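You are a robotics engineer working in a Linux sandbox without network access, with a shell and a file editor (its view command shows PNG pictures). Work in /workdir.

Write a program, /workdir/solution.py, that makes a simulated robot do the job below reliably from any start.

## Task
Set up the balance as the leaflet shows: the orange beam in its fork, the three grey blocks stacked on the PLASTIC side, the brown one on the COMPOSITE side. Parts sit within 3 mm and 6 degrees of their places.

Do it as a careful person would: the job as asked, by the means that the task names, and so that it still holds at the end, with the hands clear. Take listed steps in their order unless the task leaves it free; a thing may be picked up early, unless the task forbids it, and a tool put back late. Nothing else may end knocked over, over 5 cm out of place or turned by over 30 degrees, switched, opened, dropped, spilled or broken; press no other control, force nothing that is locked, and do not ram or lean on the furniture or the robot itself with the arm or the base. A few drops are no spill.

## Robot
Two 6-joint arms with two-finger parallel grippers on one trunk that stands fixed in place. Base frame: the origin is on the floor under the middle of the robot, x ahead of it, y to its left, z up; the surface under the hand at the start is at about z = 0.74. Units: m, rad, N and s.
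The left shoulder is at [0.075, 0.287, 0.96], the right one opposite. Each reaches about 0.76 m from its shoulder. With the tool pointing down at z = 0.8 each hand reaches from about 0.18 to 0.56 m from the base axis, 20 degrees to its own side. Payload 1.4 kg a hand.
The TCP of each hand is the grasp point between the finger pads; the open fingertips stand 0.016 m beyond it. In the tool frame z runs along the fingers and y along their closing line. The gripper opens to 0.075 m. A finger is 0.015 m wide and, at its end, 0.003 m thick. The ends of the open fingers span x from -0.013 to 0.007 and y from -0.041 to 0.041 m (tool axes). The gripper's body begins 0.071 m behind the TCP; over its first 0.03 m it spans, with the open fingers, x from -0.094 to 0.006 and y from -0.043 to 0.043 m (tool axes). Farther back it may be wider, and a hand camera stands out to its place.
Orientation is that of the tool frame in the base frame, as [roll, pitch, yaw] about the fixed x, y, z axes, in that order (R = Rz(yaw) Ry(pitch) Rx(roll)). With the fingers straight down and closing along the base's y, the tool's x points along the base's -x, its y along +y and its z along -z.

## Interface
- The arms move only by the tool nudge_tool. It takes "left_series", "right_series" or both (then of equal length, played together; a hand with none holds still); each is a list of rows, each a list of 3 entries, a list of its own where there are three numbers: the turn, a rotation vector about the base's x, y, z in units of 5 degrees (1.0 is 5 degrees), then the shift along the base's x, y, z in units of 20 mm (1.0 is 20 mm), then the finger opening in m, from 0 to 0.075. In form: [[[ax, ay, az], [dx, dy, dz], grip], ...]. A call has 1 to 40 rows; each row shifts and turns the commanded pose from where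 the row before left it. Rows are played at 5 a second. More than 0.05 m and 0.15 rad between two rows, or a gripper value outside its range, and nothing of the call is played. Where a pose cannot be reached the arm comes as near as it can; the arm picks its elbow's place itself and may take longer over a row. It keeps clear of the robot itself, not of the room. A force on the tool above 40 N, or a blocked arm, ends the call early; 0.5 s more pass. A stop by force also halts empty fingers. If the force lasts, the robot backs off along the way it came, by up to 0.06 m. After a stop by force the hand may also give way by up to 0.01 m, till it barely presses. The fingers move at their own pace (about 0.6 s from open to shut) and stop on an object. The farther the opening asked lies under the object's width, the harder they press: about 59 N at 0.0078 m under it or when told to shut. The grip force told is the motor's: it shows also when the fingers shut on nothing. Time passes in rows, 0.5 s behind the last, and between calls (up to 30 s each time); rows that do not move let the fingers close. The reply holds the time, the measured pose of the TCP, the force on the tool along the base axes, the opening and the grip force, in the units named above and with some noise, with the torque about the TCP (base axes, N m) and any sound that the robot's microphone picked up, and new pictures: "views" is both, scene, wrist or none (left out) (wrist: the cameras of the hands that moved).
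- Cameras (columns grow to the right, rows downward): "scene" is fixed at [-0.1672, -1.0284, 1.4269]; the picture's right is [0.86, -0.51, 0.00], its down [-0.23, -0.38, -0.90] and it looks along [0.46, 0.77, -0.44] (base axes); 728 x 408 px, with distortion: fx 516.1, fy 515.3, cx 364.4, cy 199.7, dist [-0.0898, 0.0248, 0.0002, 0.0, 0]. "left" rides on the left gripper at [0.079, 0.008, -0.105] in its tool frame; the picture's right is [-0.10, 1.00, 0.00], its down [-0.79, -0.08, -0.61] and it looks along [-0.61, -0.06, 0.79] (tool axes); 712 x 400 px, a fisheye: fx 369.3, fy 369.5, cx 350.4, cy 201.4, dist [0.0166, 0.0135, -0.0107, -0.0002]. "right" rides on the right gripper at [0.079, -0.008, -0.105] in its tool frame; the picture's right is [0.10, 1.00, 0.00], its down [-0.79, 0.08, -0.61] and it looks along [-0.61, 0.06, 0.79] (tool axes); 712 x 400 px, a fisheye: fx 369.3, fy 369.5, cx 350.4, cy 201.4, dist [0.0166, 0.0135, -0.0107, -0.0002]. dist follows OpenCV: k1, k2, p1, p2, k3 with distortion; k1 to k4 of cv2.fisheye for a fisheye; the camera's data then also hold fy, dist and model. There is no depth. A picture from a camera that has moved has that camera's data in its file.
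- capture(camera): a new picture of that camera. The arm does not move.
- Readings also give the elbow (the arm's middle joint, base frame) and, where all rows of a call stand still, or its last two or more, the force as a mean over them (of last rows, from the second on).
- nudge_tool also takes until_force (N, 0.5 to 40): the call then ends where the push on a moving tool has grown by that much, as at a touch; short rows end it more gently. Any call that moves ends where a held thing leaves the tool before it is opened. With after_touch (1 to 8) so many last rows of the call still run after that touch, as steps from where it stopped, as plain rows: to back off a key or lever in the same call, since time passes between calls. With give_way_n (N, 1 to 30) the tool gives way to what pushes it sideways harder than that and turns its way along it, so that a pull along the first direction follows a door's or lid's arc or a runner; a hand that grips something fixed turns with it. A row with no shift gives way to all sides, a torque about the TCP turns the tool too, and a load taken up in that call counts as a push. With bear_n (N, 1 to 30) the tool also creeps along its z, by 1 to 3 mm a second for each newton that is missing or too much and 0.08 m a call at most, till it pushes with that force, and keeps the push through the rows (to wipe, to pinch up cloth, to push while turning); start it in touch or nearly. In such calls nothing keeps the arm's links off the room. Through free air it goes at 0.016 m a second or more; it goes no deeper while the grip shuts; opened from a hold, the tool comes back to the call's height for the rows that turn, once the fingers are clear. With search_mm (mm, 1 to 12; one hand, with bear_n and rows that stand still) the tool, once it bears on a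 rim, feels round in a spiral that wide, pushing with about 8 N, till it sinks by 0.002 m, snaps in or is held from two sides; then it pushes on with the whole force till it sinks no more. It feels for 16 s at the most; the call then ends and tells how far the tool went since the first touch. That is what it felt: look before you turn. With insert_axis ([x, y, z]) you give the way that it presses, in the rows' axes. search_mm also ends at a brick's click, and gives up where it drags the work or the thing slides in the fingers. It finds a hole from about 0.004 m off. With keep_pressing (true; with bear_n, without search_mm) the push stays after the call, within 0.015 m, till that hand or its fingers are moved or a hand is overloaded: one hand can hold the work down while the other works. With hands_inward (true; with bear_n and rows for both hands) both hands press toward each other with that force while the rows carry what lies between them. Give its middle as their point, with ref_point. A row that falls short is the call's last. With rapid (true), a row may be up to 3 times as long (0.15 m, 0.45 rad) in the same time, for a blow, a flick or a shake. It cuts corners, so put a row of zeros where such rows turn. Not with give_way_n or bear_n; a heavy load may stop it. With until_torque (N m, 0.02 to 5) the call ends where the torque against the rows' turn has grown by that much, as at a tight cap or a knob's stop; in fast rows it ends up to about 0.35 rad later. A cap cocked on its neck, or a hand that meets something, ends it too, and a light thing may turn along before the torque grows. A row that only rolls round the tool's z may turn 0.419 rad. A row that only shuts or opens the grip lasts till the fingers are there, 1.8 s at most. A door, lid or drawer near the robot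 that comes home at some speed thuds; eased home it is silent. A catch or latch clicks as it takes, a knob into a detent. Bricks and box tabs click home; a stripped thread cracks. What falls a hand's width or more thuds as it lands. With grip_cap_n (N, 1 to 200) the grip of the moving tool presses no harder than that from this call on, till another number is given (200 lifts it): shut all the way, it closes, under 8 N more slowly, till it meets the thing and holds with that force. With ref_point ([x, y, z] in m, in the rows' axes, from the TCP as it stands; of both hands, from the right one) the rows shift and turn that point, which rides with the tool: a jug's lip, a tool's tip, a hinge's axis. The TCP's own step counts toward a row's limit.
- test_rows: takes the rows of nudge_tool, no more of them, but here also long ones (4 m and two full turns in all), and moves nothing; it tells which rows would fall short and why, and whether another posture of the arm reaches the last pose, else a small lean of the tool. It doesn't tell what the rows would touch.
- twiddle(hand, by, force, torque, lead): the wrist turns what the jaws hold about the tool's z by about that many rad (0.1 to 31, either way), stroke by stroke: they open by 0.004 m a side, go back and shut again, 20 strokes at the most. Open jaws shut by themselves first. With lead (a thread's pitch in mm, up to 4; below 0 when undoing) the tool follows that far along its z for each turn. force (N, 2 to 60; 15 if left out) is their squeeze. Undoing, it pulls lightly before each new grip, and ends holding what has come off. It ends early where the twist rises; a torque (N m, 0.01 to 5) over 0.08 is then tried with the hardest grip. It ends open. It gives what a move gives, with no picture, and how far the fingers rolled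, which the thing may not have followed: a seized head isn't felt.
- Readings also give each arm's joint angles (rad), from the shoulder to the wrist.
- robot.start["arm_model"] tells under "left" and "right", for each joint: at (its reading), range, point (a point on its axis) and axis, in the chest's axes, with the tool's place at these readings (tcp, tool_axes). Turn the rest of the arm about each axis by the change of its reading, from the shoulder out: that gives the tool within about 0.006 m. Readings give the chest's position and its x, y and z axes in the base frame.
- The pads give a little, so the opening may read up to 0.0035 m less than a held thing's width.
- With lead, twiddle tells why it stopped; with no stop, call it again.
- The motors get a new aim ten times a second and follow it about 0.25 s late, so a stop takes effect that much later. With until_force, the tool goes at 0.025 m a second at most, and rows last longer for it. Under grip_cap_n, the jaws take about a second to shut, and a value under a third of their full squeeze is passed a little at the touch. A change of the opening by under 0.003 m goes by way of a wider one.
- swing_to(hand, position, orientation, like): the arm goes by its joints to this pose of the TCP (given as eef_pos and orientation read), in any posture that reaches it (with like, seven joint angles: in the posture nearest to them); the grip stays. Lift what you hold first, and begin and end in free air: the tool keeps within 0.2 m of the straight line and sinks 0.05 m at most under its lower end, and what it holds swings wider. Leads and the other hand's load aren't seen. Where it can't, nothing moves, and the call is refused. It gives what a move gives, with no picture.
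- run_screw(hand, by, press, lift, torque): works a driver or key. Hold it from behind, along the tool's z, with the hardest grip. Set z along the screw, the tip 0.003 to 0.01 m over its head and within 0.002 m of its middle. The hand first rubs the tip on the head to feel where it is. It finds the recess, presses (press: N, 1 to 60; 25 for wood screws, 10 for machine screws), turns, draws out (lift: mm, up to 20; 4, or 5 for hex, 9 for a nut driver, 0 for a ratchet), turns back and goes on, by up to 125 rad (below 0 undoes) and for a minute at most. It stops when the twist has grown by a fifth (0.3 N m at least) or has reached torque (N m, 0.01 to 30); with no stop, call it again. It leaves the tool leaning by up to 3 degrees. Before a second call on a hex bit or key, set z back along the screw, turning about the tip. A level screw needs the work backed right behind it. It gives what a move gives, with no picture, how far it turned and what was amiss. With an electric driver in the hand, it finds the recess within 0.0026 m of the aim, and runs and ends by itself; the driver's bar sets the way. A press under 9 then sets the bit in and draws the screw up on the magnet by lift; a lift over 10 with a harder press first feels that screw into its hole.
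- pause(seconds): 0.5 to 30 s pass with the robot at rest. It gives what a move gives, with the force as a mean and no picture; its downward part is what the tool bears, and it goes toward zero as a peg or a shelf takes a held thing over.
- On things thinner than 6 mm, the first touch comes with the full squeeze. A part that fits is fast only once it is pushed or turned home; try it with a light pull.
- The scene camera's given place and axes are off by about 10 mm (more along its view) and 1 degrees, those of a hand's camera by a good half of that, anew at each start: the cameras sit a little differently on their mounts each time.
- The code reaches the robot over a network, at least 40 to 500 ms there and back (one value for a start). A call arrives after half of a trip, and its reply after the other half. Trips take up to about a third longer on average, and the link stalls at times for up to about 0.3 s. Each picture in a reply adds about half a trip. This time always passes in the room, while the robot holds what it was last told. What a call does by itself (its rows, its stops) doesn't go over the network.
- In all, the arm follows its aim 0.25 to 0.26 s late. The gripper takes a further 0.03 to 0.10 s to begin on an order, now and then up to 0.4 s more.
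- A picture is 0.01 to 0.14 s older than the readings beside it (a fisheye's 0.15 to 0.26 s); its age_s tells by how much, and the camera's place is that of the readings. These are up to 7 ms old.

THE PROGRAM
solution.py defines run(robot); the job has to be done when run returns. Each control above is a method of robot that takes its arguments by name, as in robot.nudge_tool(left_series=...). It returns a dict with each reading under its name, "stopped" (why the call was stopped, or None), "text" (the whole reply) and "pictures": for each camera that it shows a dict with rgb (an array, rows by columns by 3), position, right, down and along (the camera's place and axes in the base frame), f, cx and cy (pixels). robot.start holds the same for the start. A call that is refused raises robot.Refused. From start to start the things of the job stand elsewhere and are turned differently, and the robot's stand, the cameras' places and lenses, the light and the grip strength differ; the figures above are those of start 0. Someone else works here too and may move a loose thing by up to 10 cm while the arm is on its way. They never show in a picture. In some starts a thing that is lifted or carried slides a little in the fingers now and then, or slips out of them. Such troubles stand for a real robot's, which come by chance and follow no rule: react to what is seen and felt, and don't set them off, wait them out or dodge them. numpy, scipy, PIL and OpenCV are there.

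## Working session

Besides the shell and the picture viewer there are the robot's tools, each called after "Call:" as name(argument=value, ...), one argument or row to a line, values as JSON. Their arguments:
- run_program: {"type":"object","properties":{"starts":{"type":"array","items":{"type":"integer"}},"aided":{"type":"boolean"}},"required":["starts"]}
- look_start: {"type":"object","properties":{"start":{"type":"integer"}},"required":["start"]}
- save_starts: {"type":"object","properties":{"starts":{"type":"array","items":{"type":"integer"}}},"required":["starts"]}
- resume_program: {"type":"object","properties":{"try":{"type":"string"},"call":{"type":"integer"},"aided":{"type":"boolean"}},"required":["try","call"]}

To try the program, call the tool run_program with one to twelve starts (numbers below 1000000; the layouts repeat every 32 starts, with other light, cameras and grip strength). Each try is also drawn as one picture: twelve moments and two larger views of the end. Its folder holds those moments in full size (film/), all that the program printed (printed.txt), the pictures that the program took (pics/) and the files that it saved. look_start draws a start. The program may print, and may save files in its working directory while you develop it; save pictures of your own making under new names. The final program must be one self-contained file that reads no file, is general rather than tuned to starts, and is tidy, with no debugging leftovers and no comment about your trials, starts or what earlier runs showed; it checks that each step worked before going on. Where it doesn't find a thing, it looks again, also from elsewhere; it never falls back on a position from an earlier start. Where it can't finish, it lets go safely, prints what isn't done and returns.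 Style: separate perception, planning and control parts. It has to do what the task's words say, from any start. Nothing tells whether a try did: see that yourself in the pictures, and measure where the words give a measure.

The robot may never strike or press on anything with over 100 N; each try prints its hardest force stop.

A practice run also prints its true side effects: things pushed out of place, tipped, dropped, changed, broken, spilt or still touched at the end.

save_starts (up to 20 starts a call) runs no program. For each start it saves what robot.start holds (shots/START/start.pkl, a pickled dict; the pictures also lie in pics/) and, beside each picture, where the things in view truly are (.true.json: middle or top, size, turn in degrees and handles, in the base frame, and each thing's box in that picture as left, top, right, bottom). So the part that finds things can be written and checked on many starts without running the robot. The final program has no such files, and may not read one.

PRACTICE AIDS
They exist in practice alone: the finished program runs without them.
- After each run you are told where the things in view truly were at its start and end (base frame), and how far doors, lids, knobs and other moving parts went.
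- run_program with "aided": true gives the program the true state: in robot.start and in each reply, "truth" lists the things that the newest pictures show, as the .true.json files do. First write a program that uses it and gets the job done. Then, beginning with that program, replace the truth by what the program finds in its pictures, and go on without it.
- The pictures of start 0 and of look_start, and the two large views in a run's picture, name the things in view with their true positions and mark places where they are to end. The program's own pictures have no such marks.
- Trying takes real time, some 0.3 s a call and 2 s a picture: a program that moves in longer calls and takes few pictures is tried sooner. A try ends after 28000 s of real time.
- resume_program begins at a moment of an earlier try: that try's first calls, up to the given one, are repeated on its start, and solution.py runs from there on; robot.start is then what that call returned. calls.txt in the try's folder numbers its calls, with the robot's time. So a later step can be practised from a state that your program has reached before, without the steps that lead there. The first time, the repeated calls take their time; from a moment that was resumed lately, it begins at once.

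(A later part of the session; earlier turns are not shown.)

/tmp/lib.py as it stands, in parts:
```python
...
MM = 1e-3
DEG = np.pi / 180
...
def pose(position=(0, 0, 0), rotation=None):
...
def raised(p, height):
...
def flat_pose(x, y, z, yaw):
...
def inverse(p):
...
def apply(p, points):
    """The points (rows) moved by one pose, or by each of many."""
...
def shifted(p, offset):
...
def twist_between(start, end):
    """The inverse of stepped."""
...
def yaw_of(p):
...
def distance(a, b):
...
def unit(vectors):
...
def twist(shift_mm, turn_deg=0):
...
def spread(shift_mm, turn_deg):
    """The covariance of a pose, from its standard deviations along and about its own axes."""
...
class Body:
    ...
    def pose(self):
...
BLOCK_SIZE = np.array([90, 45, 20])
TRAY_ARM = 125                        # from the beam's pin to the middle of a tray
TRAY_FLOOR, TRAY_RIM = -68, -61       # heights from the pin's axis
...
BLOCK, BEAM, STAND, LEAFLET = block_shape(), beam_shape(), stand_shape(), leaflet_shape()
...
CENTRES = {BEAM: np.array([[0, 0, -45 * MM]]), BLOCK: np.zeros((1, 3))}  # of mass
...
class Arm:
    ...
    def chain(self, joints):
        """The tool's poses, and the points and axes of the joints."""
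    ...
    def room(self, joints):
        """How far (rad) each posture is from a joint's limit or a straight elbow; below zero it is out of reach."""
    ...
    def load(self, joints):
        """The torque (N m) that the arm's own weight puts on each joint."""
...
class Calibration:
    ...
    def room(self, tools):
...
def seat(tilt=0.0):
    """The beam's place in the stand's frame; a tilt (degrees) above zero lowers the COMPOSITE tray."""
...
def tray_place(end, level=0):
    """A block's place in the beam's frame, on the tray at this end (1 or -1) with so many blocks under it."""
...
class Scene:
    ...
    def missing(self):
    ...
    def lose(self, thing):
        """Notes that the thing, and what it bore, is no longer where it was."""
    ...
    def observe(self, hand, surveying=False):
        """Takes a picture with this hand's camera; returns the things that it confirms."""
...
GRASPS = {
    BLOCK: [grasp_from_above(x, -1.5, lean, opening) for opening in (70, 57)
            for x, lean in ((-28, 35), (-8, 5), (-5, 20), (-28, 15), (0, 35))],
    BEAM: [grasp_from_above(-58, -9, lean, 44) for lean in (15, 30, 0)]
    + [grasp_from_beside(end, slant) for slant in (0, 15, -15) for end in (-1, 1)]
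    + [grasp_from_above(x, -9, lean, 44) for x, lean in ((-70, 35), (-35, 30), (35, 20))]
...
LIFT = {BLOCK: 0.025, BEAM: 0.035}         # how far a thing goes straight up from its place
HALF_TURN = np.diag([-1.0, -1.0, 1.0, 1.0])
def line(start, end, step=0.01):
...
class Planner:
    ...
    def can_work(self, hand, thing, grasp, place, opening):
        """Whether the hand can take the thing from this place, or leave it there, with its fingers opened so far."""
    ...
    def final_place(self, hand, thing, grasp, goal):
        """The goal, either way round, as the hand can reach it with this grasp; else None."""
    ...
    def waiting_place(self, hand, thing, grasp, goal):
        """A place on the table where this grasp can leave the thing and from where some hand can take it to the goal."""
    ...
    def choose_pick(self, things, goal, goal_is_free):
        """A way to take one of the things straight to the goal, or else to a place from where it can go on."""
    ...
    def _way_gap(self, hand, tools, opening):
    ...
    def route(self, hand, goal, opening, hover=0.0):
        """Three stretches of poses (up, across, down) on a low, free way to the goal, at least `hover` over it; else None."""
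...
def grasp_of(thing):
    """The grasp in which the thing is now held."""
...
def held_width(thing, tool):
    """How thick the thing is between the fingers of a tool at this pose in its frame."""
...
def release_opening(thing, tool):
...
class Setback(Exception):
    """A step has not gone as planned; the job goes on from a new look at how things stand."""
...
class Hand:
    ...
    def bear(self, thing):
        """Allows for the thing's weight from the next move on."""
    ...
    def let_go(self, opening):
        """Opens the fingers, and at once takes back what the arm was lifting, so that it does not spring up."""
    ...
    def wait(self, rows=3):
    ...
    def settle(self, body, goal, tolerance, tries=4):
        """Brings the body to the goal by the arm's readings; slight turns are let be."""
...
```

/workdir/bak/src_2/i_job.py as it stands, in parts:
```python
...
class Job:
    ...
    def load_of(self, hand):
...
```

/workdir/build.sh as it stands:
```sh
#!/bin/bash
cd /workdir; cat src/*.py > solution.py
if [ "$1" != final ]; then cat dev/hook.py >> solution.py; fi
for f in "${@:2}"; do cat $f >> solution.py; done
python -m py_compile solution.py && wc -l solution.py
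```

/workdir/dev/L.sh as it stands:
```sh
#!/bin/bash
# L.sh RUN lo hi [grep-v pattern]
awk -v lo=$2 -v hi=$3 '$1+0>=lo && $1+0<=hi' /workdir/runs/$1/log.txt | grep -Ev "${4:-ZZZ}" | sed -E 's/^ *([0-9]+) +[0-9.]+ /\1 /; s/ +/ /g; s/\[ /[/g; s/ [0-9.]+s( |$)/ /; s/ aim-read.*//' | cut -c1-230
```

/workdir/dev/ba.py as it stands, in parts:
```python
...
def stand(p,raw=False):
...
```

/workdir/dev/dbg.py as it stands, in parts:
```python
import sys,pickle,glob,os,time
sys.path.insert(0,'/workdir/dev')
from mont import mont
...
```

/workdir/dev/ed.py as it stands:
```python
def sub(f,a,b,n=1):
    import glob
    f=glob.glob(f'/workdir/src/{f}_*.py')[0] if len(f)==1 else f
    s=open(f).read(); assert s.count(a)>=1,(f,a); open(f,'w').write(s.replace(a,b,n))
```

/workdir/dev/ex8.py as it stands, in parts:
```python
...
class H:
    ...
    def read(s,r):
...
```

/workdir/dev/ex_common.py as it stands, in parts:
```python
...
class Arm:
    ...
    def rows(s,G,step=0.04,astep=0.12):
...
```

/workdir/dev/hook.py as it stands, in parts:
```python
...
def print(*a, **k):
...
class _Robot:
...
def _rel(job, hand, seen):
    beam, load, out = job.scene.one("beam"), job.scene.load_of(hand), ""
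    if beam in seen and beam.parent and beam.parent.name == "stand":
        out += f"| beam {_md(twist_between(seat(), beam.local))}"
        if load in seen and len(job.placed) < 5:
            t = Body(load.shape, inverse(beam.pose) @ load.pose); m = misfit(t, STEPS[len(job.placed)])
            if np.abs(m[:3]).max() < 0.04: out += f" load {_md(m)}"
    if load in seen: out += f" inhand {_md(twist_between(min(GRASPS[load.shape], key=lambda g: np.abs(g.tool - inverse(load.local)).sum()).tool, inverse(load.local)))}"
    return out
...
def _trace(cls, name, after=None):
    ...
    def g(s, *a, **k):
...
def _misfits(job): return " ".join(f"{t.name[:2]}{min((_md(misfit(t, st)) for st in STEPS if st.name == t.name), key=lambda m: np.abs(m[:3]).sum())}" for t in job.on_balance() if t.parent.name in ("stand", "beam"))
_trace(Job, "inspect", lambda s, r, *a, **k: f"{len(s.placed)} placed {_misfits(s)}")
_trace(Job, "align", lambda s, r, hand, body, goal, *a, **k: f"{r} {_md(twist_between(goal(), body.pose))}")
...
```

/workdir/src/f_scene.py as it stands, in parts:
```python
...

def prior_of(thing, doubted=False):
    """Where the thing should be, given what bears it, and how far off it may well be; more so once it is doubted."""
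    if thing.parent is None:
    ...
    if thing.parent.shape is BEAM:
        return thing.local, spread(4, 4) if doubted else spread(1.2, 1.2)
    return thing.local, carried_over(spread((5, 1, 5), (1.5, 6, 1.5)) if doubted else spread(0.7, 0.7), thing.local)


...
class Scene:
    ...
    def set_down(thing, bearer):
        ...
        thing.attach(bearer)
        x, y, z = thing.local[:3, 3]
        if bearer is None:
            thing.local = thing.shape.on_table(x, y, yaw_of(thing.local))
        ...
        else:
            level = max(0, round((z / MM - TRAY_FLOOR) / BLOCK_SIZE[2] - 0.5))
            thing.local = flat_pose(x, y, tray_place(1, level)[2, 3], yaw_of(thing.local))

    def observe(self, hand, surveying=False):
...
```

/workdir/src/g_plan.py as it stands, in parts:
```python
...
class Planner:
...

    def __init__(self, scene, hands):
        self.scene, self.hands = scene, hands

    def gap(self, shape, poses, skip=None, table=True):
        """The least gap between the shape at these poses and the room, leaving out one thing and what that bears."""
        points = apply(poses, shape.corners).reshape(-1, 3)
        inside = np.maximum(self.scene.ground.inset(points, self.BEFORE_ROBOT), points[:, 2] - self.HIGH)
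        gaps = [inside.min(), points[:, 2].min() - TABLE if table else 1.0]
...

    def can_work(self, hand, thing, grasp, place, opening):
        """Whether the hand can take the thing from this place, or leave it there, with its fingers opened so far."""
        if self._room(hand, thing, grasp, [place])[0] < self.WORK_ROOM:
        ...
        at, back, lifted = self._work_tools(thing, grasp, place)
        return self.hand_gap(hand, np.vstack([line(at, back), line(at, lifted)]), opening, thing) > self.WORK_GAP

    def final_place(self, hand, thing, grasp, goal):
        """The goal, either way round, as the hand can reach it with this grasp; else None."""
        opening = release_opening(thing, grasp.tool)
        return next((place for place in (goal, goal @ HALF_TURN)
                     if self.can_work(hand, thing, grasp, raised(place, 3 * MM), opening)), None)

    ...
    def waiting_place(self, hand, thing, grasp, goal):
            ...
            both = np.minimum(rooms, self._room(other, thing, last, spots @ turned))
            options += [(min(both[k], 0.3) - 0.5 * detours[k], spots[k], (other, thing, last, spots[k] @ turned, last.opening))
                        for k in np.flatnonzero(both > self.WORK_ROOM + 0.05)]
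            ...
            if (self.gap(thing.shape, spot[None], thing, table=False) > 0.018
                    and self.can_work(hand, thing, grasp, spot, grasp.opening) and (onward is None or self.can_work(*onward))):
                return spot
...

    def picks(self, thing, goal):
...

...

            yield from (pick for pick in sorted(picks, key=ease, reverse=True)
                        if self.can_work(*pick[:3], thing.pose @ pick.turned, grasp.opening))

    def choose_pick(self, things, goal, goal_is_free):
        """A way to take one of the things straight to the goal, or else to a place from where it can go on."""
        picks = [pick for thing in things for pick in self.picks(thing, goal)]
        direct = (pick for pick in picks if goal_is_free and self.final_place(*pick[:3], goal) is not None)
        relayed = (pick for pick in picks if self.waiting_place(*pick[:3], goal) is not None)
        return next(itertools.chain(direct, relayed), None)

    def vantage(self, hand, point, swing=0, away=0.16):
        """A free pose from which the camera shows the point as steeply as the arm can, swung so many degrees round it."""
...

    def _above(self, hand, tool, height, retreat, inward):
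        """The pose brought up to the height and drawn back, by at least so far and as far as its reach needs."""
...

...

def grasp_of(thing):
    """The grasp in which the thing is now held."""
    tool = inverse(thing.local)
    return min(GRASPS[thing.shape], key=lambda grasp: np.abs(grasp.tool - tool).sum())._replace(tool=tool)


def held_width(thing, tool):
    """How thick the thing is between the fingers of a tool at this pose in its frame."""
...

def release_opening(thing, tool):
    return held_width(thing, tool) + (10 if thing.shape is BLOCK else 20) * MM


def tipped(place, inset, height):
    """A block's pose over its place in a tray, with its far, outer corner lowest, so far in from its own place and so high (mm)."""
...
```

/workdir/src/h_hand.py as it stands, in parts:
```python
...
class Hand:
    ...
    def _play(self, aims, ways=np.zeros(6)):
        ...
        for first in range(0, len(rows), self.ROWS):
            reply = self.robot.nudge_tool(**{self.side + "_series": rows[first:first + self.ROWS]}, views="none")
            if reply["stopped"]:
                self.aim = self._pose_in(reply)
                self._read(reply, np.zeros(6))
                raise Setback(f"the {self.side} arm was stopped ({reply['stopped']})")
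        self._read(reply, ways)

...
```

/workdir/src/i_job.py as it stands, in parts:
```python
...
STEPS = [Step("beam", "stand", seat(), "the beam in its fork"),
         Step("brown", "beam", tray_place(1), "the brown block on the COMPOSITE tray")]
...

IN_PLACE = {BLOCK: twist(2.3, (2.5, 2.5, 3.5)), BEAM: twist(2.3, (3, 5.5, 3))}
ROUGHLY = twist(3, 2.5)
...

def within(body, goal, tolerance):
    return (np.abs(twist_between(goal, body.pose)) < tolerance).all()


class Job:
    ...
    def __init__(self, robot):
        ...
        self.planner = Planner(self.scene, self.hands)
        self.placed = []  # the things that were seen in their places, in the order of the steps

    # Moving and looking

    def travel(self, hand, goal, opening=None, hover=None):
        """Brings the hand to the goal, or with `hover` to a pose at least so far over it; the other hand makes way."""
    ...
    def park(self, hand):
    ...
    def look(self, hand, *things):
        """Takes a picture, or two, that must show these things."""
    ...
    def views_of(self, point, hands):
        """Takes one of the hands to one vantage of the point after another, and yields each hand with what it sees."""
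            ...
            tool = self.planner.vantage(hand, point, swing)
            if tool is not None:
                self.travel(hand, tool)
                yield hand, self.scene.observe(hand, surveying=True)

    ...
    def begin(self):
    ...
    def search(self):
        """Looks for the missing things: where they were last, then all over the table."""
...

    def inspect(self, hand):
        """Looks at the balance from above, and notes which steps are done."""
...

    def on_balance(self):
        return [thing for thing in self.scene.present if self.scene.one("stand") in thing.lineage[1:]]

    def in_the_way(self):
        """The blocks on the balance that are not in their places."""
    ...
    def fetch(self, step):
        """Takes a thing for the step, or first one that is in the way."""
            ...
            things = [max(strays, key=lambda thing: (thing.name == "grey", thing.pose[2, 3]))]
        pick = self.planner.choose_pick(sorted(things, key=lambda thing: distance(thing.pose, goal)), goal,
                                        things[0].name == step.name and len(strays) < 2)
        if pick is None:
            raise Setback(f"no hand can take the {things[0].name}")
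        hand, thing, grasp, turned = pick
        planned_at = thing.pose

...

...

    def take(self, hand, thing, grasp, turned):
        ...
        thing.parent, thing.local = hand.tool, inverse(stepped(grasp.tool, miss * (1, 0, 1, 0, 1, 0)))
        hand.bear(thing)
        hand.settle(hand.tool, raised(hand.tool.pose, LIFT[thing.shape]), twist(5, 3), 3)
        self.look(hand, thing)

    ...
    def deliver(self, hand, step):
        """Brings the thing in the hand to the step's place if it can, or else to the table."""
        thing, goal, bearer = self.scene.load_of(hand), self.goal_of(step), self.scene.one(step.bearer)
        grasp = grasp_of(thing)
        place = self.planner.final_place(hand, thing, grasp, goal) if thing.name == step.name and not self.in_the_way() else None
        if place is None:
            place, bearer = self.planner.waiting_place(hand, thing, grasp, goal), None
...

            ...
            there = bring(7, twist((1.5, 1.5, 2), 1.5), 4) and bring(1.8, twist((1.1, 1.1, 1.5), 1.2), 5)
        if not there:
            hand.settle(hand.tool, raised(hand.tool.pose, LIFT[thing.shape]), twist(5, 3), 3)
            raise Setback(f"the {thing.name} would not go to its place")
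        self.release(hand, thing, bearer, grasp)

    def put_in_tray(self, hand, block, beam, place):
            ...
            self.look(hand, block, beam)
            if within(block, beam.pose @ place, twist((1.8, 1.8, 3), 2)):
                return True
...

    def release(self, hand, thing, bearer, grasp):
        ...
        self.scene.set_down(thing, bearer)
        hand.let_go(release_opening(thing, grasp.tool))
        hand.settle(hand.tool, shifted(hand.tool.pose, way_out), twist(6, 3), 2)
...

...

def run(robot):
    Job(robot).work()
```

```bash
cd /workdir && dev/L.sh 016_start10 268 300 "route"; ls runs | tail -12; ls runs/016_start10 runs/016_start10/film | head -40
```

```text
268 move [-2.2 -1.1 -1.3 0. -0.1 0.2]
269 look l [1.2 0.2 0.4 -0.1 0. -0.1] br:0.99/75 gr:1.00/142 
269 align True [-1.8 -1. -0.4 -0.2 -0.7 0.8] 
270 move [-2.1 1. -1. -0.2 -0.2 0.1]
271 move [0.1 0.6 0.3 0. 0. -0.1]
272 look l [-0.9 0. -0.6 0.3 0.1 -0. ] br:0.96/54 gr:0.99/142 
272 align True [0.4 1.1 -1.2 -0.1 -0.1 -0.1] 
272 take left grey 
273 set_grip 0.0 -> 43.8 
274 move [3.8 -0.7 1.9 0.1 0.4 -0.1]
275 look l [-0.6 -0.2 -1.2 0.1 0.2 -0.1] br:1.00/65 gr:0.97/119 inhand [-0.2 -0.2 -0.9 -0.6 -0.4 -0.5]
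275 deliver left grey block 3 on the PLASTIC tray
278 look l [-0.2 -0.1 -0.4 0. -0.1 0. ] st:0.92/328 be:0.99/249 br:0.98/57 gr:1.00/85 gr:1.00/120 | beam [0. -0.8 0.9 0.2 3.6 -0.4] inhand [-0. -0.1 -1.1 -0.6 -0.3 -0.6]
279 move [-0.4 -0.1 -1. 0.1 0.4 0.1]
280 look l [-0.5 0.3 -0.3 0. -0.1 -0. ] st:0.96/335 be:1.00/256 br:0.95/39 gr:1.00/84 gr:1.00/121 | beam [-0.2 -1.4 1.1 0.3 3.8 -0.2] load [1.7 -0.1 23.8 0.1 0.9 0.1] inhand [0.5 -0. -1.7 -0.4 -0.3 -0.7]
280 align True [1.7 -0.1 -1.2 0.1 0.9 0.1] 
281 move [1.4 -0.8 1.9 -0.3 -0.3 0.1]
282 move [0.2 -0.2 0.1 0. 0. 0. ]
283 look l [0.1 -0.6 0.4 -0.1 0.1 0.1] st:0.95/352 be:0.98/252 br:1.00/36 gr:1.00/62 gr:0.99/121 | beam [-0.1 -1.4 1. 0.3 3.8 -0.1] load [0.6 -0.7 6.6 -0.2 -0.2 0.3] inhand [0.6 -0. -1.9 -0.5 -0.3 -0.6]
283 align True [0.6 -0.7 -0.4 -0.2 -0.2 0.3] 
284 move [-0.9 -0.4 -1.5 0.1 -0.1 -0.3]
285 move [-0.8 -0.5 -0.1 0. 0.3 -0. ]
286 look l [-0.2 -0. -0.6 0.1 -0.2 0. ] st:0.96/363 be:0.96/269 br:1.00/37 gr:0.96/56 gr:0.98/121 | beam [-0.1 -1.4 0.9 0.3 3.9 -0.2] load [-0.9 -0.5 2.4 -0.1 -0.2 -0.1] inhand [0.7 0. -1.9 -0.4 -0.2 -0.6]
286 align True [-0.9 -0.5 0.6 -0.1 -0.2 -0.1] 
286 release left grey beam 
287 set_grip 55.0 -> 54.8 
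288 move [-4.2 1.5 -0.9 0.4 -1. -0.1]
289 look l [0.6 -0. 1. 0. 0.1 0. ] st:0.92/364 be:0.97/258 br:1.00/55 gr:0.95/64 gr:0.94/125 | beam [-0.3 -1.1 1. 0.3 -0. -0.3]
291 look l [-0.3 -1. -1.3 -0.5 -0.3 -0.1] st:0.88/374 be:0.98/280 br:0.96/99 gr:1.00/140 | beam [-0.3 -1.1 1.2 0. 0.1 -0.2]
291 inspect 3 placed be[-0.3 -1.1 1.2 0. 0.1 -0.2] gr[-0.6 0.2 -1.7 0.1 0.9 -0.1] br[-0.9 -0.7 0.4 0.7 -0.6 0.4] gr[-3.3 0.6 0.6 -0.6 0.2 -0.5] gr[-1.9 -4.8 0.8 -0.7 -0.3 0.2] 
291 fetch grey block 2 on the PLASTIC tray
291 waiting_place [592.6 312.5 750. ] 0 
291 choose_pick left grey at [601. 223.1 821.5] grasp 0 turned 0 
294 look l [0.6 1.1 0.4 0.4 0.4 0. ] st:0.92/294 be:0.94/258 br:0.96/94 gr:1.00/29 gr:0.98/95 | beam [-0.2 -0.4 0.6 0. -0.2 -0.5]
295 move [-0.1 0.1 -0.1 -0.1 0.1 -0.1]
296 look l [-0.9 0.1 -0.1 0.1 -0.2 0.2] st:0.95/369 be:0.96/261 br:1.00/71 gr:0.97/90 gr:0.92/125 | beam [-0.4 -1.3 1. 0.4 -0. -0.2]
296 align True [-0.8 0. 0.5 0.5 -0.2 -0.5] 
297 move [0.6 0.1 -1. -0.2 0.4 -0. ]
298 look l [-0.2 0.2 0. -0. -0. -0. ] st:0.98/393 be:0.97/248 br:1.00/40 gr:0.98/47 gr:0.94/142 | beam [-0.6 -1.5 0.9 0.4 -0. -0.2]
298 align True [-1.3 0.1 0.5 0.1 0.3 -0.4] 
298 take left grey 
299 set_grip 0.0 -> 43.8 
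300 move [2.5 0.2 2.3 0. -0. -0. ]
015_start2
015_start3
015_start4
015_start5
016_start0
016_start1
016_start10
016_start13
016_start2
016_start24
016_start3
016_start5
runs/016_start10:
calls.txt
dev.pkl
film
film.png
log.txt
pics
printed.txt
solution.py

runs/016_start10/film:
00_0s.png
01_49s.png
02_91s.png
03_135s.png
04_191s.png
05_271s.png
06_343s.png
07_494s.png
08_681s.png
09_842s.png
10_985s.png
11_1101s.png
```

```bash
cd /workdir && cat > dev/tr.py <<'E'
import pickle,sys
d=pickle.load(open(f'/workdir/runs/{sys.argv[1]}/dev.pkl','rb'))
lo,hi=int(sys.argv[2]),int(sys.argv[3])
for o in d['obs']:
    if lo<=o['n']<=hi and o['truth']:
        print(o['n'],' | '.join(f"{t['name'][:14]} {[round(1e3*x) for x in t.get('centre',t.get('top',[]))]} {t.get('yaw')} {t.get('tilt')}" for t in o['truth'] if any(k in t['name'] for k in (sys.argv[4:] or ['']))))
E
python dev/tr.py 016_start10 225 300 block beam; python - <<'E'
import pickle,numpy as np
d=pickle.load(open('/workdir/runs/016_start10/dev.pkl','rb'))
for n,k,r in d['calls']:
    if 284<=n<=288:
        print(n,[(np.round(np.array(a)*5,1).tolist(),np.round(np.array(b)*20,1).tolist(),g) for a,b,g in k['left_series']], np.round(np.array(r['left_eef_pos'])*1e3,1), r['left_wrist_force'])
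E
```

```text
226 orange beam [627, 92, 808] -90.0 4 | plastic block [496, -139, 773] 29.0 0 | plastic block [530, -275, 750] -131.0 0 | plastic block [627, 219, 789] 90.0 4 | composite bloc [626, -32, 772] -90.0 4
229 orange beam [627, 92, 808] -90.0 4 | plastic block [623, 214, 893] 90.0 3 | plastic block [530, -275, 750] -131.0 0 | plastic block [627, 219, 789] 90.0 4 | composite bloc [626, -32, 772] -90.0 4
231 orange beam [627, 92, 808] -90.0 4 | plastic block [627, 216, 834] 90.0 3 | plastic block [530, -275, 750] -131.0 0 | plastic block [627, 219, 789] 90.0 4 | composite bloc [626, -32, 772] -90.0 4
233 orange beam [627, 92, 808] -90.0 4 | plastic block [626, 216, 815] 90.0 3 | plastic block [530, -275, 750] -131.0 0 | plastic block [627, 219, 789] 90.0 4 | composite bloc [626, -32, 772] -90.0 4
236 orange beam [627, 92, 808] -90.0 4 | plastic block [625, 218, 809] 90.0 4 | plastic block [530, -275, 750] -131.0 0 | plastic block [627, 219, 789] 90.0 4 | composite bloc [626, -32, 772] -90.0 4
239 orange beam [627, 92, 808] -90.0 4 | plastic block [625, 218, 808] 90.0 4 | plastic block [530, -275, 750] -131.0 0 | plastic block [627, 219, 788] 90.0 4 | composite bloc [626, -32, 772] -90.0 4
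241 orange beam [627, 92, 808] -90.0 4 | plastic block [625, 218, 808] 90.0 4 | plastic block [530, -275, 750] -131.0 0 | plastic block [627, 219, 788] 90.0 4 | composite bloc [626, -32, 772] -90.0 4
245 orange beam [627, 92, 808] -90.0 4 | plastic block [625, 218, 808] 90.0 4 | plastic block [530, -275, 750] -131.0 0 | plastic block [627, 219, 788] 90.0 4 | composite bloc [626, -32, 772] -90.0 4
248 orange beam [627, 92, 808] -90.0 4 | plastic block [625, 218, 808] 90.0 4 | plastic block [530, -275, 750] -131.0 0 | plastic block [627, 219, 788] 90.0 4 | composite bloc [626, -32, 772] -90.0 4
250 orange beam [627, 92, 808] -90.0 4 | plastic block [625, 218, 808] 90.0 4 | plastic block [530, -275, 750] -131.0 0 | plastic block [627, 219, 788] 90.0 4 | composite bloc [626, -32, 772] -90.0 4
253 orange beam [627, 92, 808] -90.0 4 | plastic block [625, 218, 808] 90.0 4 | plastic block [530, -275, 771] -131.0 0 | plastic block [627, 219, 788] 90.0 4 | composite bloc [626, -32, 772] -90.0 4
255 orange beam [627, 92, 808] -90.0 4 | plastic block [625, 218, 808] 90.0 4 | plastic block [499, -139, 774] -150.0 1 | plastic block [627, 219, 788] 90.0 4 | composite bloc [626, -32, 772] -90.0 4
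256 orange beam [627, 92, 808] -90.0 4 | plastic block [625, 218, 808] 90.0 4 | plastic block [499, -139, 774] -150.0 1 | plastic block [627, 219, 788] 90.0 4 | composite bloc [626, -32, 772] -90.0 4
258 orange beam [627, 92, 808] -90.0 4 | plastic block [625, 218, 808] 90.0 4 | plastic block [497, -140, 752] -150.0 0 | plastic block [627, 219, 788] 90.0 4 | composite bloc [626, -32, 772] -90.0 4
261 orange beam [627, 92, 808] -90.0 4 | plastic block [625, 218, 808] 90.0 4 | plastic block [496, -140, 750] -151.0 0 | plastic block [627, 219, 788] 90.0 4 | composite bloc [626, -32, 772] -90.0 4
265 orange beam [627, 92, 808] -90.0 4 | plastic block [496, -140, 750] -151.0 0 | plastic block [627, 219, 788] 90.0 4 | composite bloc [626, -32, 772] -90.0 4
267 orange beam [627, 92, 808] -90.0 4 | plastic block [496, -140, 750] -151.0 0 | plastic block [627, 219, 788] 90.0 4 | composite bloc [626, -32, 772] -90.0 4
269 orange beam [627, 92, 808] -90.0 4 | plastic block [496, -140, 750] -151.0 0 | plastic block [627, 219, 788] 90.0 4 | composite bloc [626, -32, 772] -90.0 4
272 orange beam [627, 92, 808] -90.0 4 | plastic block [496, -140, 750] -151.0 0 | plastic block [627, 219, 788] 90.0 4 | composite bloc [626, -32, 772] -90.0 4
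275 orange beam [627, 92, 808] -90.0 4 | plastic block [495, -138, 771] -151.0 0 | plastic block [627, 219, 788] 90.0 4 | composite bloc [626, -32, 772] -90.0 4
278 orange beam [627, 92, 808] -90.0 4 | plastic block [625, 218, 808] 90.0 4 | plastic block [622, 213, 892] -90.0 4 | plastic block [627, 219, 788] 90.0 4 | composite bloc [626, -32, 772] -90.0 4
280 orange beam [627, 92, 808] -90.0 4 | plastic block [625, 218, 808] 90.0 4 | plastic block [627, 214, 852] -90.0 4 | plastic block [627, 219, 788] 90.0 4 | composite bloc [626, -32, 772] -90.0 4
283 orange beam [627, 92, 808] -90.0 4 | plastic block [625, 218, 808] 90.0 4 | plastic block [626, 214, 835] -90.0 3 | plastic block [627, 219, 788] 90.0 4 | composite bloc [626, -32, 772] -90.0 4
286 orange beam [627, 92, 808] -90.0 4 | plastic block [625, 218, 808] 90.0 4 | plastic block [624, 215, 831] -90.0 4 | plastic block [627, 219, 788] 90.0 4 | composite bloc [626, -32, 772] -90.0 4
289 orange beam [627, 90, 807] -90.0 0 | plastic block [625, 215, 800] 90.0 0 | plastic block [626, 210, 820] -90.0 0 | plastic block [627, 215, 780] 90.0 0 | composite bloc [626, -36, 780] -90.0 0
291 orange beam [627, 90, 807] -90.0 0 | plastic block [625, 215, 800] 90.0 0 | plastic block [626, 210, 820] -90.0 0 | plastic block [627, 215, 780] 90.0 0 | composite bloc [626, -36, 780] -90.0 0
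294 orange beam [627, 90, 807] -90.0 0 | plastic block [625, 215, 800] 90.0 0 | plastic block [626, 210, 820] -90.0 0 | plastic block [627, 215, 780] 90.0 0 | composite bloc [626, -36, 780] -90.0 0
296 orange beam [627, 90, 807] -90.0 0 | plastic block [625, 215, 800] 90.0 0 | plastic block [626, 210, 820] -90.0 0 | plastic block [627, 215, 780] 90.0 0 | composite bloc [626, -36, 780] -90.0 0
298 orange beam [627, 90, 807] -90.0 0 | plastic block [625, 215, 800] 90.0 0 | plastic block [626, 210, 820] -90.0 0 | plastic block [627, 215, 780] 90.0 0 | composite bloc [626, -36, 780] -90.0 0
284 [([0.0, 0.7, -0.0], [-1.5, -0.8, -7.6], 0.0), ([0.1, 0.5, -0.0], [-1.0, 1.7, -6.5], 0.0), ([0.0, 0.2, -0.0], [-0.6, 0.6, -3.4], 0.0), ([0.0, 0.0, 0.0], [0.0, 0.0, 0.0], 0.0)] [594.5 216.7 840.3] [1.2, -1.2, 0.5]
285 [([-0.0, -0.2, -0.1], [2.9, -0.8, 3.8], 0.0), ([0.0, 0.0, 0.0], [0.0, 0.0, 0.0], 0.0)] [594.7 216.6 841.9] [-6.0, 1.1, -0.6]
287 [([0.0, 0.0, 0.0], [0.0, 0.0, 0.0], 0.055)] [594.1 215.5 842.3] [-0.1, -0.3, 0.8]
288 [([-0.3, -1.4, -0.1], [0.0, -2.6, 15.8], 0.055), ([0.1, 0.3, 0.0], [-3.2, -0.9, 1.4], 0.055), ([0.1, 0.2, 0.0], [-3.2, -1.7, 4.0], 0.055), ([0.0, -0.0, 0.0], [-2.3, -1.9, 5.1], 0.055), ([0.1, -0.0, 0.1], [-2.0, 0.1, 5.1], 0.055), ([0.0, 0.0, 0.0], [-2.0, -0.2, 5.0], 0.055), ([0.0, 0.0, 0.0], [-2.0, -0.3, 5.0], 0.055), ([0.0, 0.0, 0.0], [-2.0, -0.3, 5.0], 0.055), ([-0.0, -0.0, 0.0], [-1.2, -0.2, 3.6], 0.055), ([-0.0, -0.0, 0.0], [-0.5, -0.1, 1.9], 0.055), ([0.0, 0.0, 0.0], [0.0, 0.0, 0.0], 0.055)] [581.3 212.6 886.6] [3.2, 0.0, -1.2]
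```

```bash
cd /workdir && cp -r src bak/src_3 && cat > /tmp/e1.py <<'E'
import sys; sys.path.insert(0,'/workdir/dev')
from ed import sub
# priors
sub('f','''def prior_of(thing, doubted=False):''','''def lying_flat(local):
    """A block's pose in the beam's frame, brought flat onto the nearest level of a stack."""
    level = max(0, round((local[2, 3] / MM - TRAY_FLOOR) / BLOCK_SIZE[2] - 0.5))
    return flat_pose(*local[:2, 3], tray_place(1, level)[2, 3], yaw_of(local))


def prior_of(thing, doubted=False):''')
sub('f','''        return thing.local, spread(4, 4) if doubted else spread(1.2, 1.2)
''','''        return (thing.local, spread(4, 4)) if doubted else (lying_flat(thing.local), spread((0.7, 0.7, 0.2), (0.2, 0.2, 0.7)))
''')
sub('f','if doubted else spread(0.7, 0.7), thing.local)','if doubted else spread(0.35, 0.35), thing.local)')
sub('f','''        x, y, z = thing.local[:3, 3]
        if bearer is None:''','''        x, y = thing.local[:2, 3]
        if bearer is None:''')
sub('f','''            level = max(0, round((z / MM - TRAY_FLOOR) / BLOCK_SIZE[2] - 0.5))
            thing.local = flat_pose(x, y, tray_place(1, level)[2, 3], yaw_of(thing.local))
''','''            thing.local = lying_flat(thing.local)
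''')
# planner
sub('g','''        opening = release_opening(thing, grasp.tool)
        return next((place for place in (goal, goal @ HALF_TURN)
                     if self.can_work(hand, thing, grasp, raised(place, 3 * MM), opening)), None)''','''        return next((place for place in (goal, goal @ HALF_TURN) if self.can_work(hand, thing, grasp, raised(place, 3 * MM))), None)''')
sub('g','''    def can_work(self, hand, thing, grasp, place, opening):
        """Whether the hand can take the thing from this place, or leave it there, with its fingers opened so far."""''','''    def can_work(self, hand, thing, grasp, place):
        """Whether the hand can take the thing from this place, or leave it there."""''')
sub('g','line(at, lifted)]), opening, thing)','line(at, lifted)]), grasp.opening, thing)')
sub('g','spots[k] @ turned, last.opening))','spots[k] @ turned))')
sub('g','self.can_work(hand, thing, grasp, spot, grasp.opening)','self.can_work(hand, thing, grasp, spot)')
sub('g','''            yield from (pick for pick in sorted(picks, key=ease, reverse=True)
                        if self.can_work(*pick[:3], thing.pose @ pick.turned, grasp.opening))''','''            yield from (pick for pick in sorted(picks, key=ease, reverse=True) if self.can_work(*pick[:3], thing.pose @ pick.turned))''')
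sub('g','''def grasp_of(thing):
    """The grasp in which the thing is now held."""
    tool = inverse(thing.local)
    return min(GRASPS[thing.shape], key=lambda grasp: np.abs(grasp.tool - tool).sum())._replace(tool=tool)


''','')
sub('g','''def release_opening(thing, tool):
    return held_width(thing, tool) + (10 if thing.shape is BLOCK else 20) * MM


''','')
E
python /tmp/e1.py; cat dev/p1.py
```

```text
from dbg import *
import json
globals().update(load('g'))
class FH:
    def __init__(s,st,side,rng=None):
        s.side=side;s.sign=1 if side=='left' else -1;s.arm=Arm(st,side);s.calibration=Calibration(s.arm);s.calibration.begun=True
        if rng is not None: s.calibration.errors=rng.normal(size=20)*Calibration.SIZES*np.r_[.4,.4,.4,1,1,.6,[.4]*6,[.5]*6,.4,.4]
        s.park=tool_pose((0.29,s.sign*0.39,1.0));s.tool=Body(hand_shape(75),s.park)
def layout(s,rng=None,move=0):
    T={}
    for c in ['scene','left','right']:
        for t in json.load(open(f'/workdir/shots/{s}/pics/000_{c}.true.json'))['things']: T[(t['name'],tuple(t['centre']))]=t
    T=list(T.values());sc=Scene();S=[t for t in T if 'stand' in t['name']]
    S=S[0]['centre'] if S else (0.627,-0.01)
    sc._add(Body(STAND,STAND.on_table(*S[:2],-np.pi/2),name='stand'))
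    Lf=[t['centre'] for t in T if 'leaf' in t['name']];Lf=Lf[0] if Lf else (S[0]+0.1,S[1]-0.385)
    sc._add(Body(LEAFLET,LEAFLET.on_table(Lf[0]-0.0945,Lf[1],-np.pi/2),name='leaflet'))
    for t in T:
        n={'orange beam':'beam','plastic block':'grey','composite block':'brown'}.get(t['name'])
        if n: sc._add(Body(SHAPES[n],SHAPES[n].on_table(*t['centre'][:2],(t['yaw']+(90 if n!='beam' else 0))*DEG),name=n))
    sc.ground.box=np.array([[-59,-21],[60,20]])+150
    st=pickle.load(open(f'/workdir/shots/{s}/start.pkl','rb'))
    return sc,[FH(st,k,rng) for k in('left','right')]
def sim(s,rng=None):
    sc,H=layout(s,rng);P=Planner(sc,H);out=[];t0=time.time()
    for name,par,loc in (('beam','stand',seat()),('brown','beam',tray_place(1)),*[('grey','beam',tray_place(-1,k)) for k in range(3)]):
        par=sc.one(par);goal=par.pose@loc;txt=''
        for hop in range(3):
            pk=P.choose_pick([t for t in sc.named(name) if t.parent is None],goal)
            if pk is None: txt+='NOPICK';break
            h,t,g,tu=pk;gi=[x is g for x in GRASPS[t.shape]].index(True);t.local=t.local@tu
            def go(T,op):
                r=P.route(h,T,op);h.tool.local=T
                return '!' if r is None else ''
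            txt+=f'{h.side[0]}{gi}'+('s' if abs(tu[0,1])>.01 else '')+go(t.pose@shifted(g.tool,g.back),g.opening)
            h.tool.local=t.pose@g.tool;t.attach(h.tool);h.tool.local=raised(h.tool.local,LIFT[t.shape])
            pl=P.final_place(h,t,g,goal);fin=pl is not None
            if not fin: pl=P.waiting_place(h,t,g,goal)
            if pl is None: txt+='NOPLACE';break
            txt+=go(raised(pl@g.tool,LIFT[t.shape]),held_width(t,g.tool))
            h.tool.local=pl@g.tool;t.attach(None);h.tool.local=pl@shifted(g.tool,g.back);txt+=go(h.park,g.opening)
            if fin: t.local=goal;t.attach(par);break
            txt+='>'
        else: txt+='LOOP'
        out.append(txt)
        if 'NO' in txt:
            if name=='beam': t=sc.one('beam');t.local=goal;t.parent=None;t.attach(par)
        if name=='brown': sc.one('beam').local=seat(4.4)
    print(s,sc.one('stand').pose[:2,3],' '.join(out),round(time.time()-t0),flush=True)
if __name__=='__main__':
    for s in eval(sys.argv[1]): sim(s,np.random.default_rng(s+int(sys.argv[2])) if len(sys.argv)>2 else None)
```

```bash
cd /workdir && cat > /tmp/e2.py <<'E'
import sys; sys.path.insert(0,'/workdir/dev')
from ed import sub
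sub('g','''    def __init__(self, scene, hands):
        self.scene, self.hands = scene, hands
''','''    def __init__(self, scene, hands):
        self.scene, self.hands = scene, hands
        self.failures = collections.Counter()

    def note_failure(self, pick):
        self.failures[pick.hand, pick.thing, id(pick.grasp)] += 1
''')
sub('g','''        """A way to take one of the things straight to the goal, or else to a place from where it can go on."""
        picks = [pick for thing in things for pick in self.picks(thing, goal)]
        direct = (pick for pick in picks if goal_is_free and self.final_place(*pick[:3], goal) is not None)
        relayed = (pick for pick in picks if self.waiting_place(*pick[:3], goal) is not None)
        return next(itertools.chain(direct, relayed), None)
''','''        """A way to take one of the things straight to the goal, or else to a place from where it can go on.
        Ways that have failed twice come last."""
        picks = [pick for thing in things for pick in self.picks(thing, goal)]
        options = list(itertools.product([self.final_place] * goal_is_free + [self.waiting_place], picks))
        options.sort(key=lambda option: self.failures[option[1].hand, option[1].thing, id(option[1].grasp)] // 2)
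        return next((pick for place_for, pick in options if place_for(*pick[:3], goal) is not None), None)
''')
sub('g','''    def _above(self, hand''','''    def way_out(self, hand):
        """The end of a short, straight way from where the hand is: upward, unless another way is freer."""
        start = hand.tool.pose
        up, back = np.array([0, 0, 1.0]), -start[:3, 2]
        ends = [shifted(start, 0.045 * unit(way)) for way in (up, up + back, back)]
        return max(ends, key=lambda end: min(self._way_gap(hand, line(start, end)[1:], hand.width), 2 * MM,
                                             hand.calibration.room([end])[0]))

    def _above(self, hand''')
sub('h','''            reply = self.robot.nudge_tool(**{self.side + "_series": rows[first:first + self.ROWS]}, views="none")
''','''            try:
                reply = self.robot.nudge_tool(**{self.side + "_series": rows[first:first + self.ROWS]}, views="none")
            except self.robot.Refused as refusal:
                reply = {**self.robot.pause(seconds=0.5), "stopped": str(refusal)}
''')
s=open('/workdir/src/i_job.py').read()
a=s.index('IN_PLACE ='); b=s.index('def within(')
s=s[:a]+'''ALLOWED = {BLOCK: (2.2 * MM, 2.9 * MM), BEAM: (1.8 * MM, 7 * MM)}  # misplacement: at the first try, and at the most
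ROUGHLY = twist(3, 2.5)


def misfit(thing, step):
    """The twist from the step's place to the thing, whichever way round it lies."""
    return min((twist_between(step.place, thing.local @ half) for half in (np.eye(4), HALF_TURN)), key=lambda t: abs(t[5]))


def misplacement(thing, step):
    """How far the thing is from the step's place: the beam by its worse tray, a block with 6 degrees counted as 3 mm."""
    error = misfit(thing, step)
    if thing.shape is BEAM:
        return max(abs(error[1]) + TRAY_ARM * MM * abs(error[5]), 3 * np.hypot(error[0], error[2]) - 2 * MM)
    return max(np.linalg.norm(error[:3]), np.linalg.norm(error[3:]) * 3 * MM / (6 * DEG))


'''+s[b:]
open('/workdir/src/i_job.py','w').write(s)
sub('i','''        self.placed = []  # the things that were seen in their places, in the order of the steps
''','''        self.placed = []  # the things that were seen in their places, in the order of the steps
        self.tries = collections.Counter()  # how often a thing has been left on the balance for each step
        self.pick = None   # how the thing that is being fetched or carried is taken
        self.mishaps = 0   # the setbacks since a thing was last taken or let go
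''')
sub('i','''            if tool is not None:
                self.travel(hand, tool)
                yield''','''            if tool is not None and self.planner.route(hand, tool, hand.width) is not None:
                self.travel(hand, tool)
                yield''')
s=open('/workdir/src/i_job.py').read()
a=s.index('    def inspect('); b=s.index('    def on_balance(')
s=s[:a]+'''    def inspect(self, thing):
        """Takes a closer look at a thing on the balance; it is lost if no view shows it."""
        point = apply(thing.pose, CENTRES[thing.shape])[0]
        hands = sorted(self.hands, key=lambda hand: distance(hand.tool.pose, thing.pose))
        if not any(thing in seen for _, seen in itertools.islice(self.views_of(point, hands), 3)):
            self.scene.lose(thing)

    def review(self, unseen=()):
        """Notes which steps are done. Nothing is found wanting without a closer look."""
        before, self.placed = self.placed, []
        for step in STEPS:
            things = [thing for thing in self.on_balance() if thing.name == step.name and thing not in self.placed]
            if not things:
                return
            thing = min(things, key=lambda thing: misplacement(thing, step))
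            first, most = ALLOWED[thing.shape]
            allowed = most if thing in before else min(most, first * (0.75 + 0.25 * self.tries[step.words]))
            if thing in unseen or misplacement(thing, step) > allowed:
                self.inspect(thing)
            if thing.lost or misplacement(thing, step) > allowed:
                return
            self.placed.append(thing)

'''+s[b:]
open('/workdir/src/i_job.py','w').write(s)
sub('i','''        pick = self.planner.choose_pick(sorted(things, key=lambda thing: distance(thing.pose, goal)), goal,
                                        things[0].name == step.name and len(strays) < 2)
        if pick is None:
            raise Setback(f"no hand can take the {things[0].name}")
        hand, thing, grasp, turned = pick
''','''        self.pick = self.planner.choose_pick(sorted(things, key=lambda thing: distance(thing.pose, goal)), goal,
                                             things[0].name == step.name and len(strays) < 2)
        if self.pick is None:
            raise Setback(f"no hand can take the {things[0].name}")
        hand, thing, grasp, turned = self.pick
''')
sub('i','''        hand.bear(thing)
''','''        hand.bear(thing)
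        self.mishaps = 0
''')
sub('i','''        grasp = grasp_of(thing)
        place = self.planner.final_place(hand, thing, grasp, goal) if thing.name == step.name and not self.in_the_way() else None
''','''        grasp = self.pick.grasp._replace(tool=inverse(thing.local))
        wanted = thing.name == step.name and not self.in_the_way() and self.mishaps < 3
        place = self.planner.final_place(hand, thing, grasp, goal) if wanted else None
''')
sub('i','''        if not there:
            hand.settle(hand.tool, raised(hand.tool.pose, LIFT[thing.shape]), twist(5, 3), 3)
            raise Setback(f"the {thing.name} would not go to its place")
        self.release(hand, thing, bearer, grasp)
''','''        if not there:
            raise Setback(f"the {thing.name} would not go to its place")
        self.tries[step.words] += bearer is not None
        self.release(hand, thing, bearer, grasp)
''')
sub('i','twist((1.8, 1.8, 3), 2)','twist((2.2, 2.2, 3), 2)')
s=open('/workdir/src/i_job.py').read()
a=s.index('        hand.let_go(release_opening'); b=s.index('def run(robot)')
s=s[:a]+'''        self.pick, self.mishaps = None, 0
        hand.let_go(grasp.opening)
        hand.settle(hand.tool, shifted(hand.tool.pose, way_out), twist(6, 3), 2)
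        seen = self.scene.observe(hand)
        self.review(unseen=[thing] if thing not in seen else [])
        if len(self.placed) == len(STEPS):
            self.review(unseen=self.placed[-1:])

    # The whole

    def advance(self):
        step = STEPS[len(self.placed)]
        if self.pick and self.scene.load_of(self.pick.hand):
            self.deliver(self.pick.hand, step)
        elif set(self.scene.missing()) - {"leaflet"}:
            self.search()
        else:
            self.fetch(step)

    def recover(self):
        """Finds out what the hands still hold, takes them away from the work, and looks at how things stand."""
        for hand in self.hands:
            load = self.scene.load_of(hand)
            if load:
                hand.wait()
                if hand.width < held_width(load, inverse(load.local)) - 5 * MM:
                    self.scene.lose(load)
                    hand.drive.weight = 0.0
            if hand.tool.pose[2, 3] < Planner.HIGH - 0.04:
                hand.settle(hand.tool, self.planner.way_out(hand), twist(6, 3), 2)
                seen = self.scene.observe(hand)
                if not self.scene.load_of(hand):
                    self.review(unseen=[thing for thing in self.on_balance()[-1:] if thing not in seen])

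    def work(self):
        self.begin()
        shaken = False
        for _ in range(self.MOST_TURNS):
            try:
                if shaken:
                    shaken = False
                    self.recover()
                if len(self.placed) == len(STEPS):
                    break
                self.advance()
            except Setback as setback:
                print(f"Setback: {setback}.")
                shaken, self.mishaps = True, self.mishaps + 1
                if self.pick:
                    self.planner.note_failure(self.pick)
        for hand in self.hands:
            self.park(hand)
        for step in STEPS[len(self.placed):]:
            print(f"Not done: {step.words}.")


'''+s[b:]
open('/workdir/src/i_job.py','w').write(s)
sub('/workdir/dev/hook.py','''_trace(Job, "inspect", lambda''','''_trace(Job, "inspect")
_trace(Job, "review", lambda''')
sub('/workdir/dev/hook.py','''twist_between(min(GRASPS[load.shape], key=lambda g: np.abs(g.tool - inverse(load.local)).sum()).tool, inverse(load.local))''','''twist_between(job.pick.grasp.tool, inverse(load.local))''')
sub('/workdir/dev/p1.py',"if t.parent is None],goal)","if t.parent is None],goal,True)")
sub('/workdir/dev/p1.py',"seat(4.4)","seat(4)")
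E
python /tmp/e2.py && ./build.sh && cat dev/dbg.py | head -30; cd dev; export OMP_NUM_THREADS=1; (python p1.py "range(0,16)" 100 > /tmp/p1a.txt 2>&1 &  python p1.py "range(16,32)" 100 > /tmp/p1b.txt 2>&1; wait); cat /tmp/p1a.txt /tmp/p1b.txt
```

```text
1692 solution.py
import sys,pickle,glob,os,time
sys.path.insert(0,'/workdir/dev')
from mont import mont
import numpy as np,cv2
np.set_printoptions(precision=2,suppress=True,linewidth=200)
G={}
def load(upto='z'):
    names=[n for n in sorted(os.listdir('/workdir/src')) if n[0]<=upto]
    src=''.join(open(f'/workdir/src/{n}').read() for n in names);open('/tmp/lib.py','w').write(src)
    exec(compile(src,'/tmp/lib.py','exec'),G);return G
def overlay(view,bodies,z=2,crop=None,gamma=0.8,reach=2):
    im=cv2.resize(np.clip(255*(view.rgb.clip(0)/255.)**gamma,0,255).astype(np.uint8),None,fx=z,fy=z,interpolation=cv2.INTER_CUBIC);U=[]
    for b in bodies:
        idx,_,u,n,_=G['visible_edges'](view,b,bodies);lk=b.shape.look[idx]
        if not len(idx): continue
        f,w=view.edges(u,n,lk,reach);ok=((w>0)&(np.abs(f)<1)).any(1)
        u=(u+.5)*z-.5
        if crop is b or (isinstance(crop,list) and b in crop): U.append(u)
        for p,ok in zip(u,ok): cv2.circle(im,(int(p[0]*16),int(p[1]*16)),int(6+3*z),(0,255,0) if ok else (255,0,255),-1,cv2.LINE_AA,4)
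    if U:
        U=np.vstack(U);a=np.maximum(U.min(0)-20,0).astype(int);b=(U.max(0)+20).astype(int);im=im[a[1]:b[1],a[0]:b[0]]
    return im[::-1,::-1]
def campose(pic):
    from scipy.spatial.transform import Rotation
    M=np.eye(4);M[:3,:3]=Rotation.from_matrix(np.array([pic['right'],pic['down'],pic['along']]).T).as_matrix();M[:3,3]=pic['position'];return M
def toolpose(r,side):
    from scipy.spatial.transform import Rotation
    M=np.eye(4);M[:3,:3]=Rotation.from_euler('xyz',r[side+'_orientation']).as_matrix();M[:3,3]=r[side+'_eef_pos'];return M
def mmdeg(t): return np.r_[t[:3]*1e3,np.degrees(t[3:])]
0 [0.53 0.14] l0 NOPICK l0 l0s l0 18
1 [0.63 0.04] l4 r0 l0 r0>l0 r0>l0 20
2 [ 0.58 -0.01] l4 r0 l0 l0 r0>l0 15
3 [ 0.48 -0.06] l0 r0s r0 r0s l1>l0 22
4 [ 0.53 -0.06] l9 r0 r0 r0 l0 16
5 [ 0.48 -0.06] l1 r0 l0 r0 l0 15
6 [ 0.63 -0.01] l4 r0 l0 l0 r0>l0 13
7 [0.48 0.04] l0 r1>l0 r0>l0 r0>l0 l1>l0 32
8 [0.48 0.04] l0 r0 l0s l0! r1>l0 24
9 [0.53 0.09] l0 r0 l0 l0 r0>l0 20
10 [0.63 0.09] l12 r0 l0 r0>l0 r0>l0 18
11 [0.53 0.04] l9 r0 l0 l0 r1>l0 21
12 [0.58 0.14] l13 r0 l0 l0 r0>l0 17
13 [0.48 0.04] l0 r1>r0 l0 l0 r1>l0 30
14 [ 0.53 -0.01] l1 r0 r0 r0 l0 16
15 [0.53 0.09] l0 r1>l0 l0 l0 r0>l0 23
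16 [0.53 0.04] l12 r0 l0 l0 l0 18
17 [0.63 0.09] l8 r0 l0 r0>l0 r0>l0 20
18 [0.63 0.09] l0>l12 r0 l0 l0 r0>l0 17
19 [0.63 0.04] l4 r0 l0 l0s r1>l0 13
20 [ 0.63 -0.06] l3 r0 r0>r0>r0>LOOP r0>r0>r0>LOOP r0>r0>r0>LOOP 32
21 [0.58 0.04] l0>l12 r0 l0 l0 r0>l0 16
22 [ 0.53 -0.01] l1 r0 l0 l0 r0>l0 16
23 [0.63 0.14] l6 r0>r0>r0>LOOP l0 l0 r0>l0 16
24 [0.58 0.04] l12 r0 l0 l0 r0>l0 15
25 [ 0.63 -0.01] l4 r0 l0 r0>l0 r1>l0 16
26 [ 0.58 -0.01] l8 r0 l0 r0>l0 r0>l0 19
27 [0.53 0.04] l1 r0 l0 r0>l0 r0>l0 25
28 [ 0.53 -0.01] l9 r0 l0 l0 r0>l0 18
29 [0.48 0.14] l0 r0 l0 l0 r0>l0 26
30 [ 0.58 -0.01] l12 r0 l0 r0>l0 r0>l0 22
31 [ 0.58 -0.06] l12 r0 r0 r0 l0 16
```

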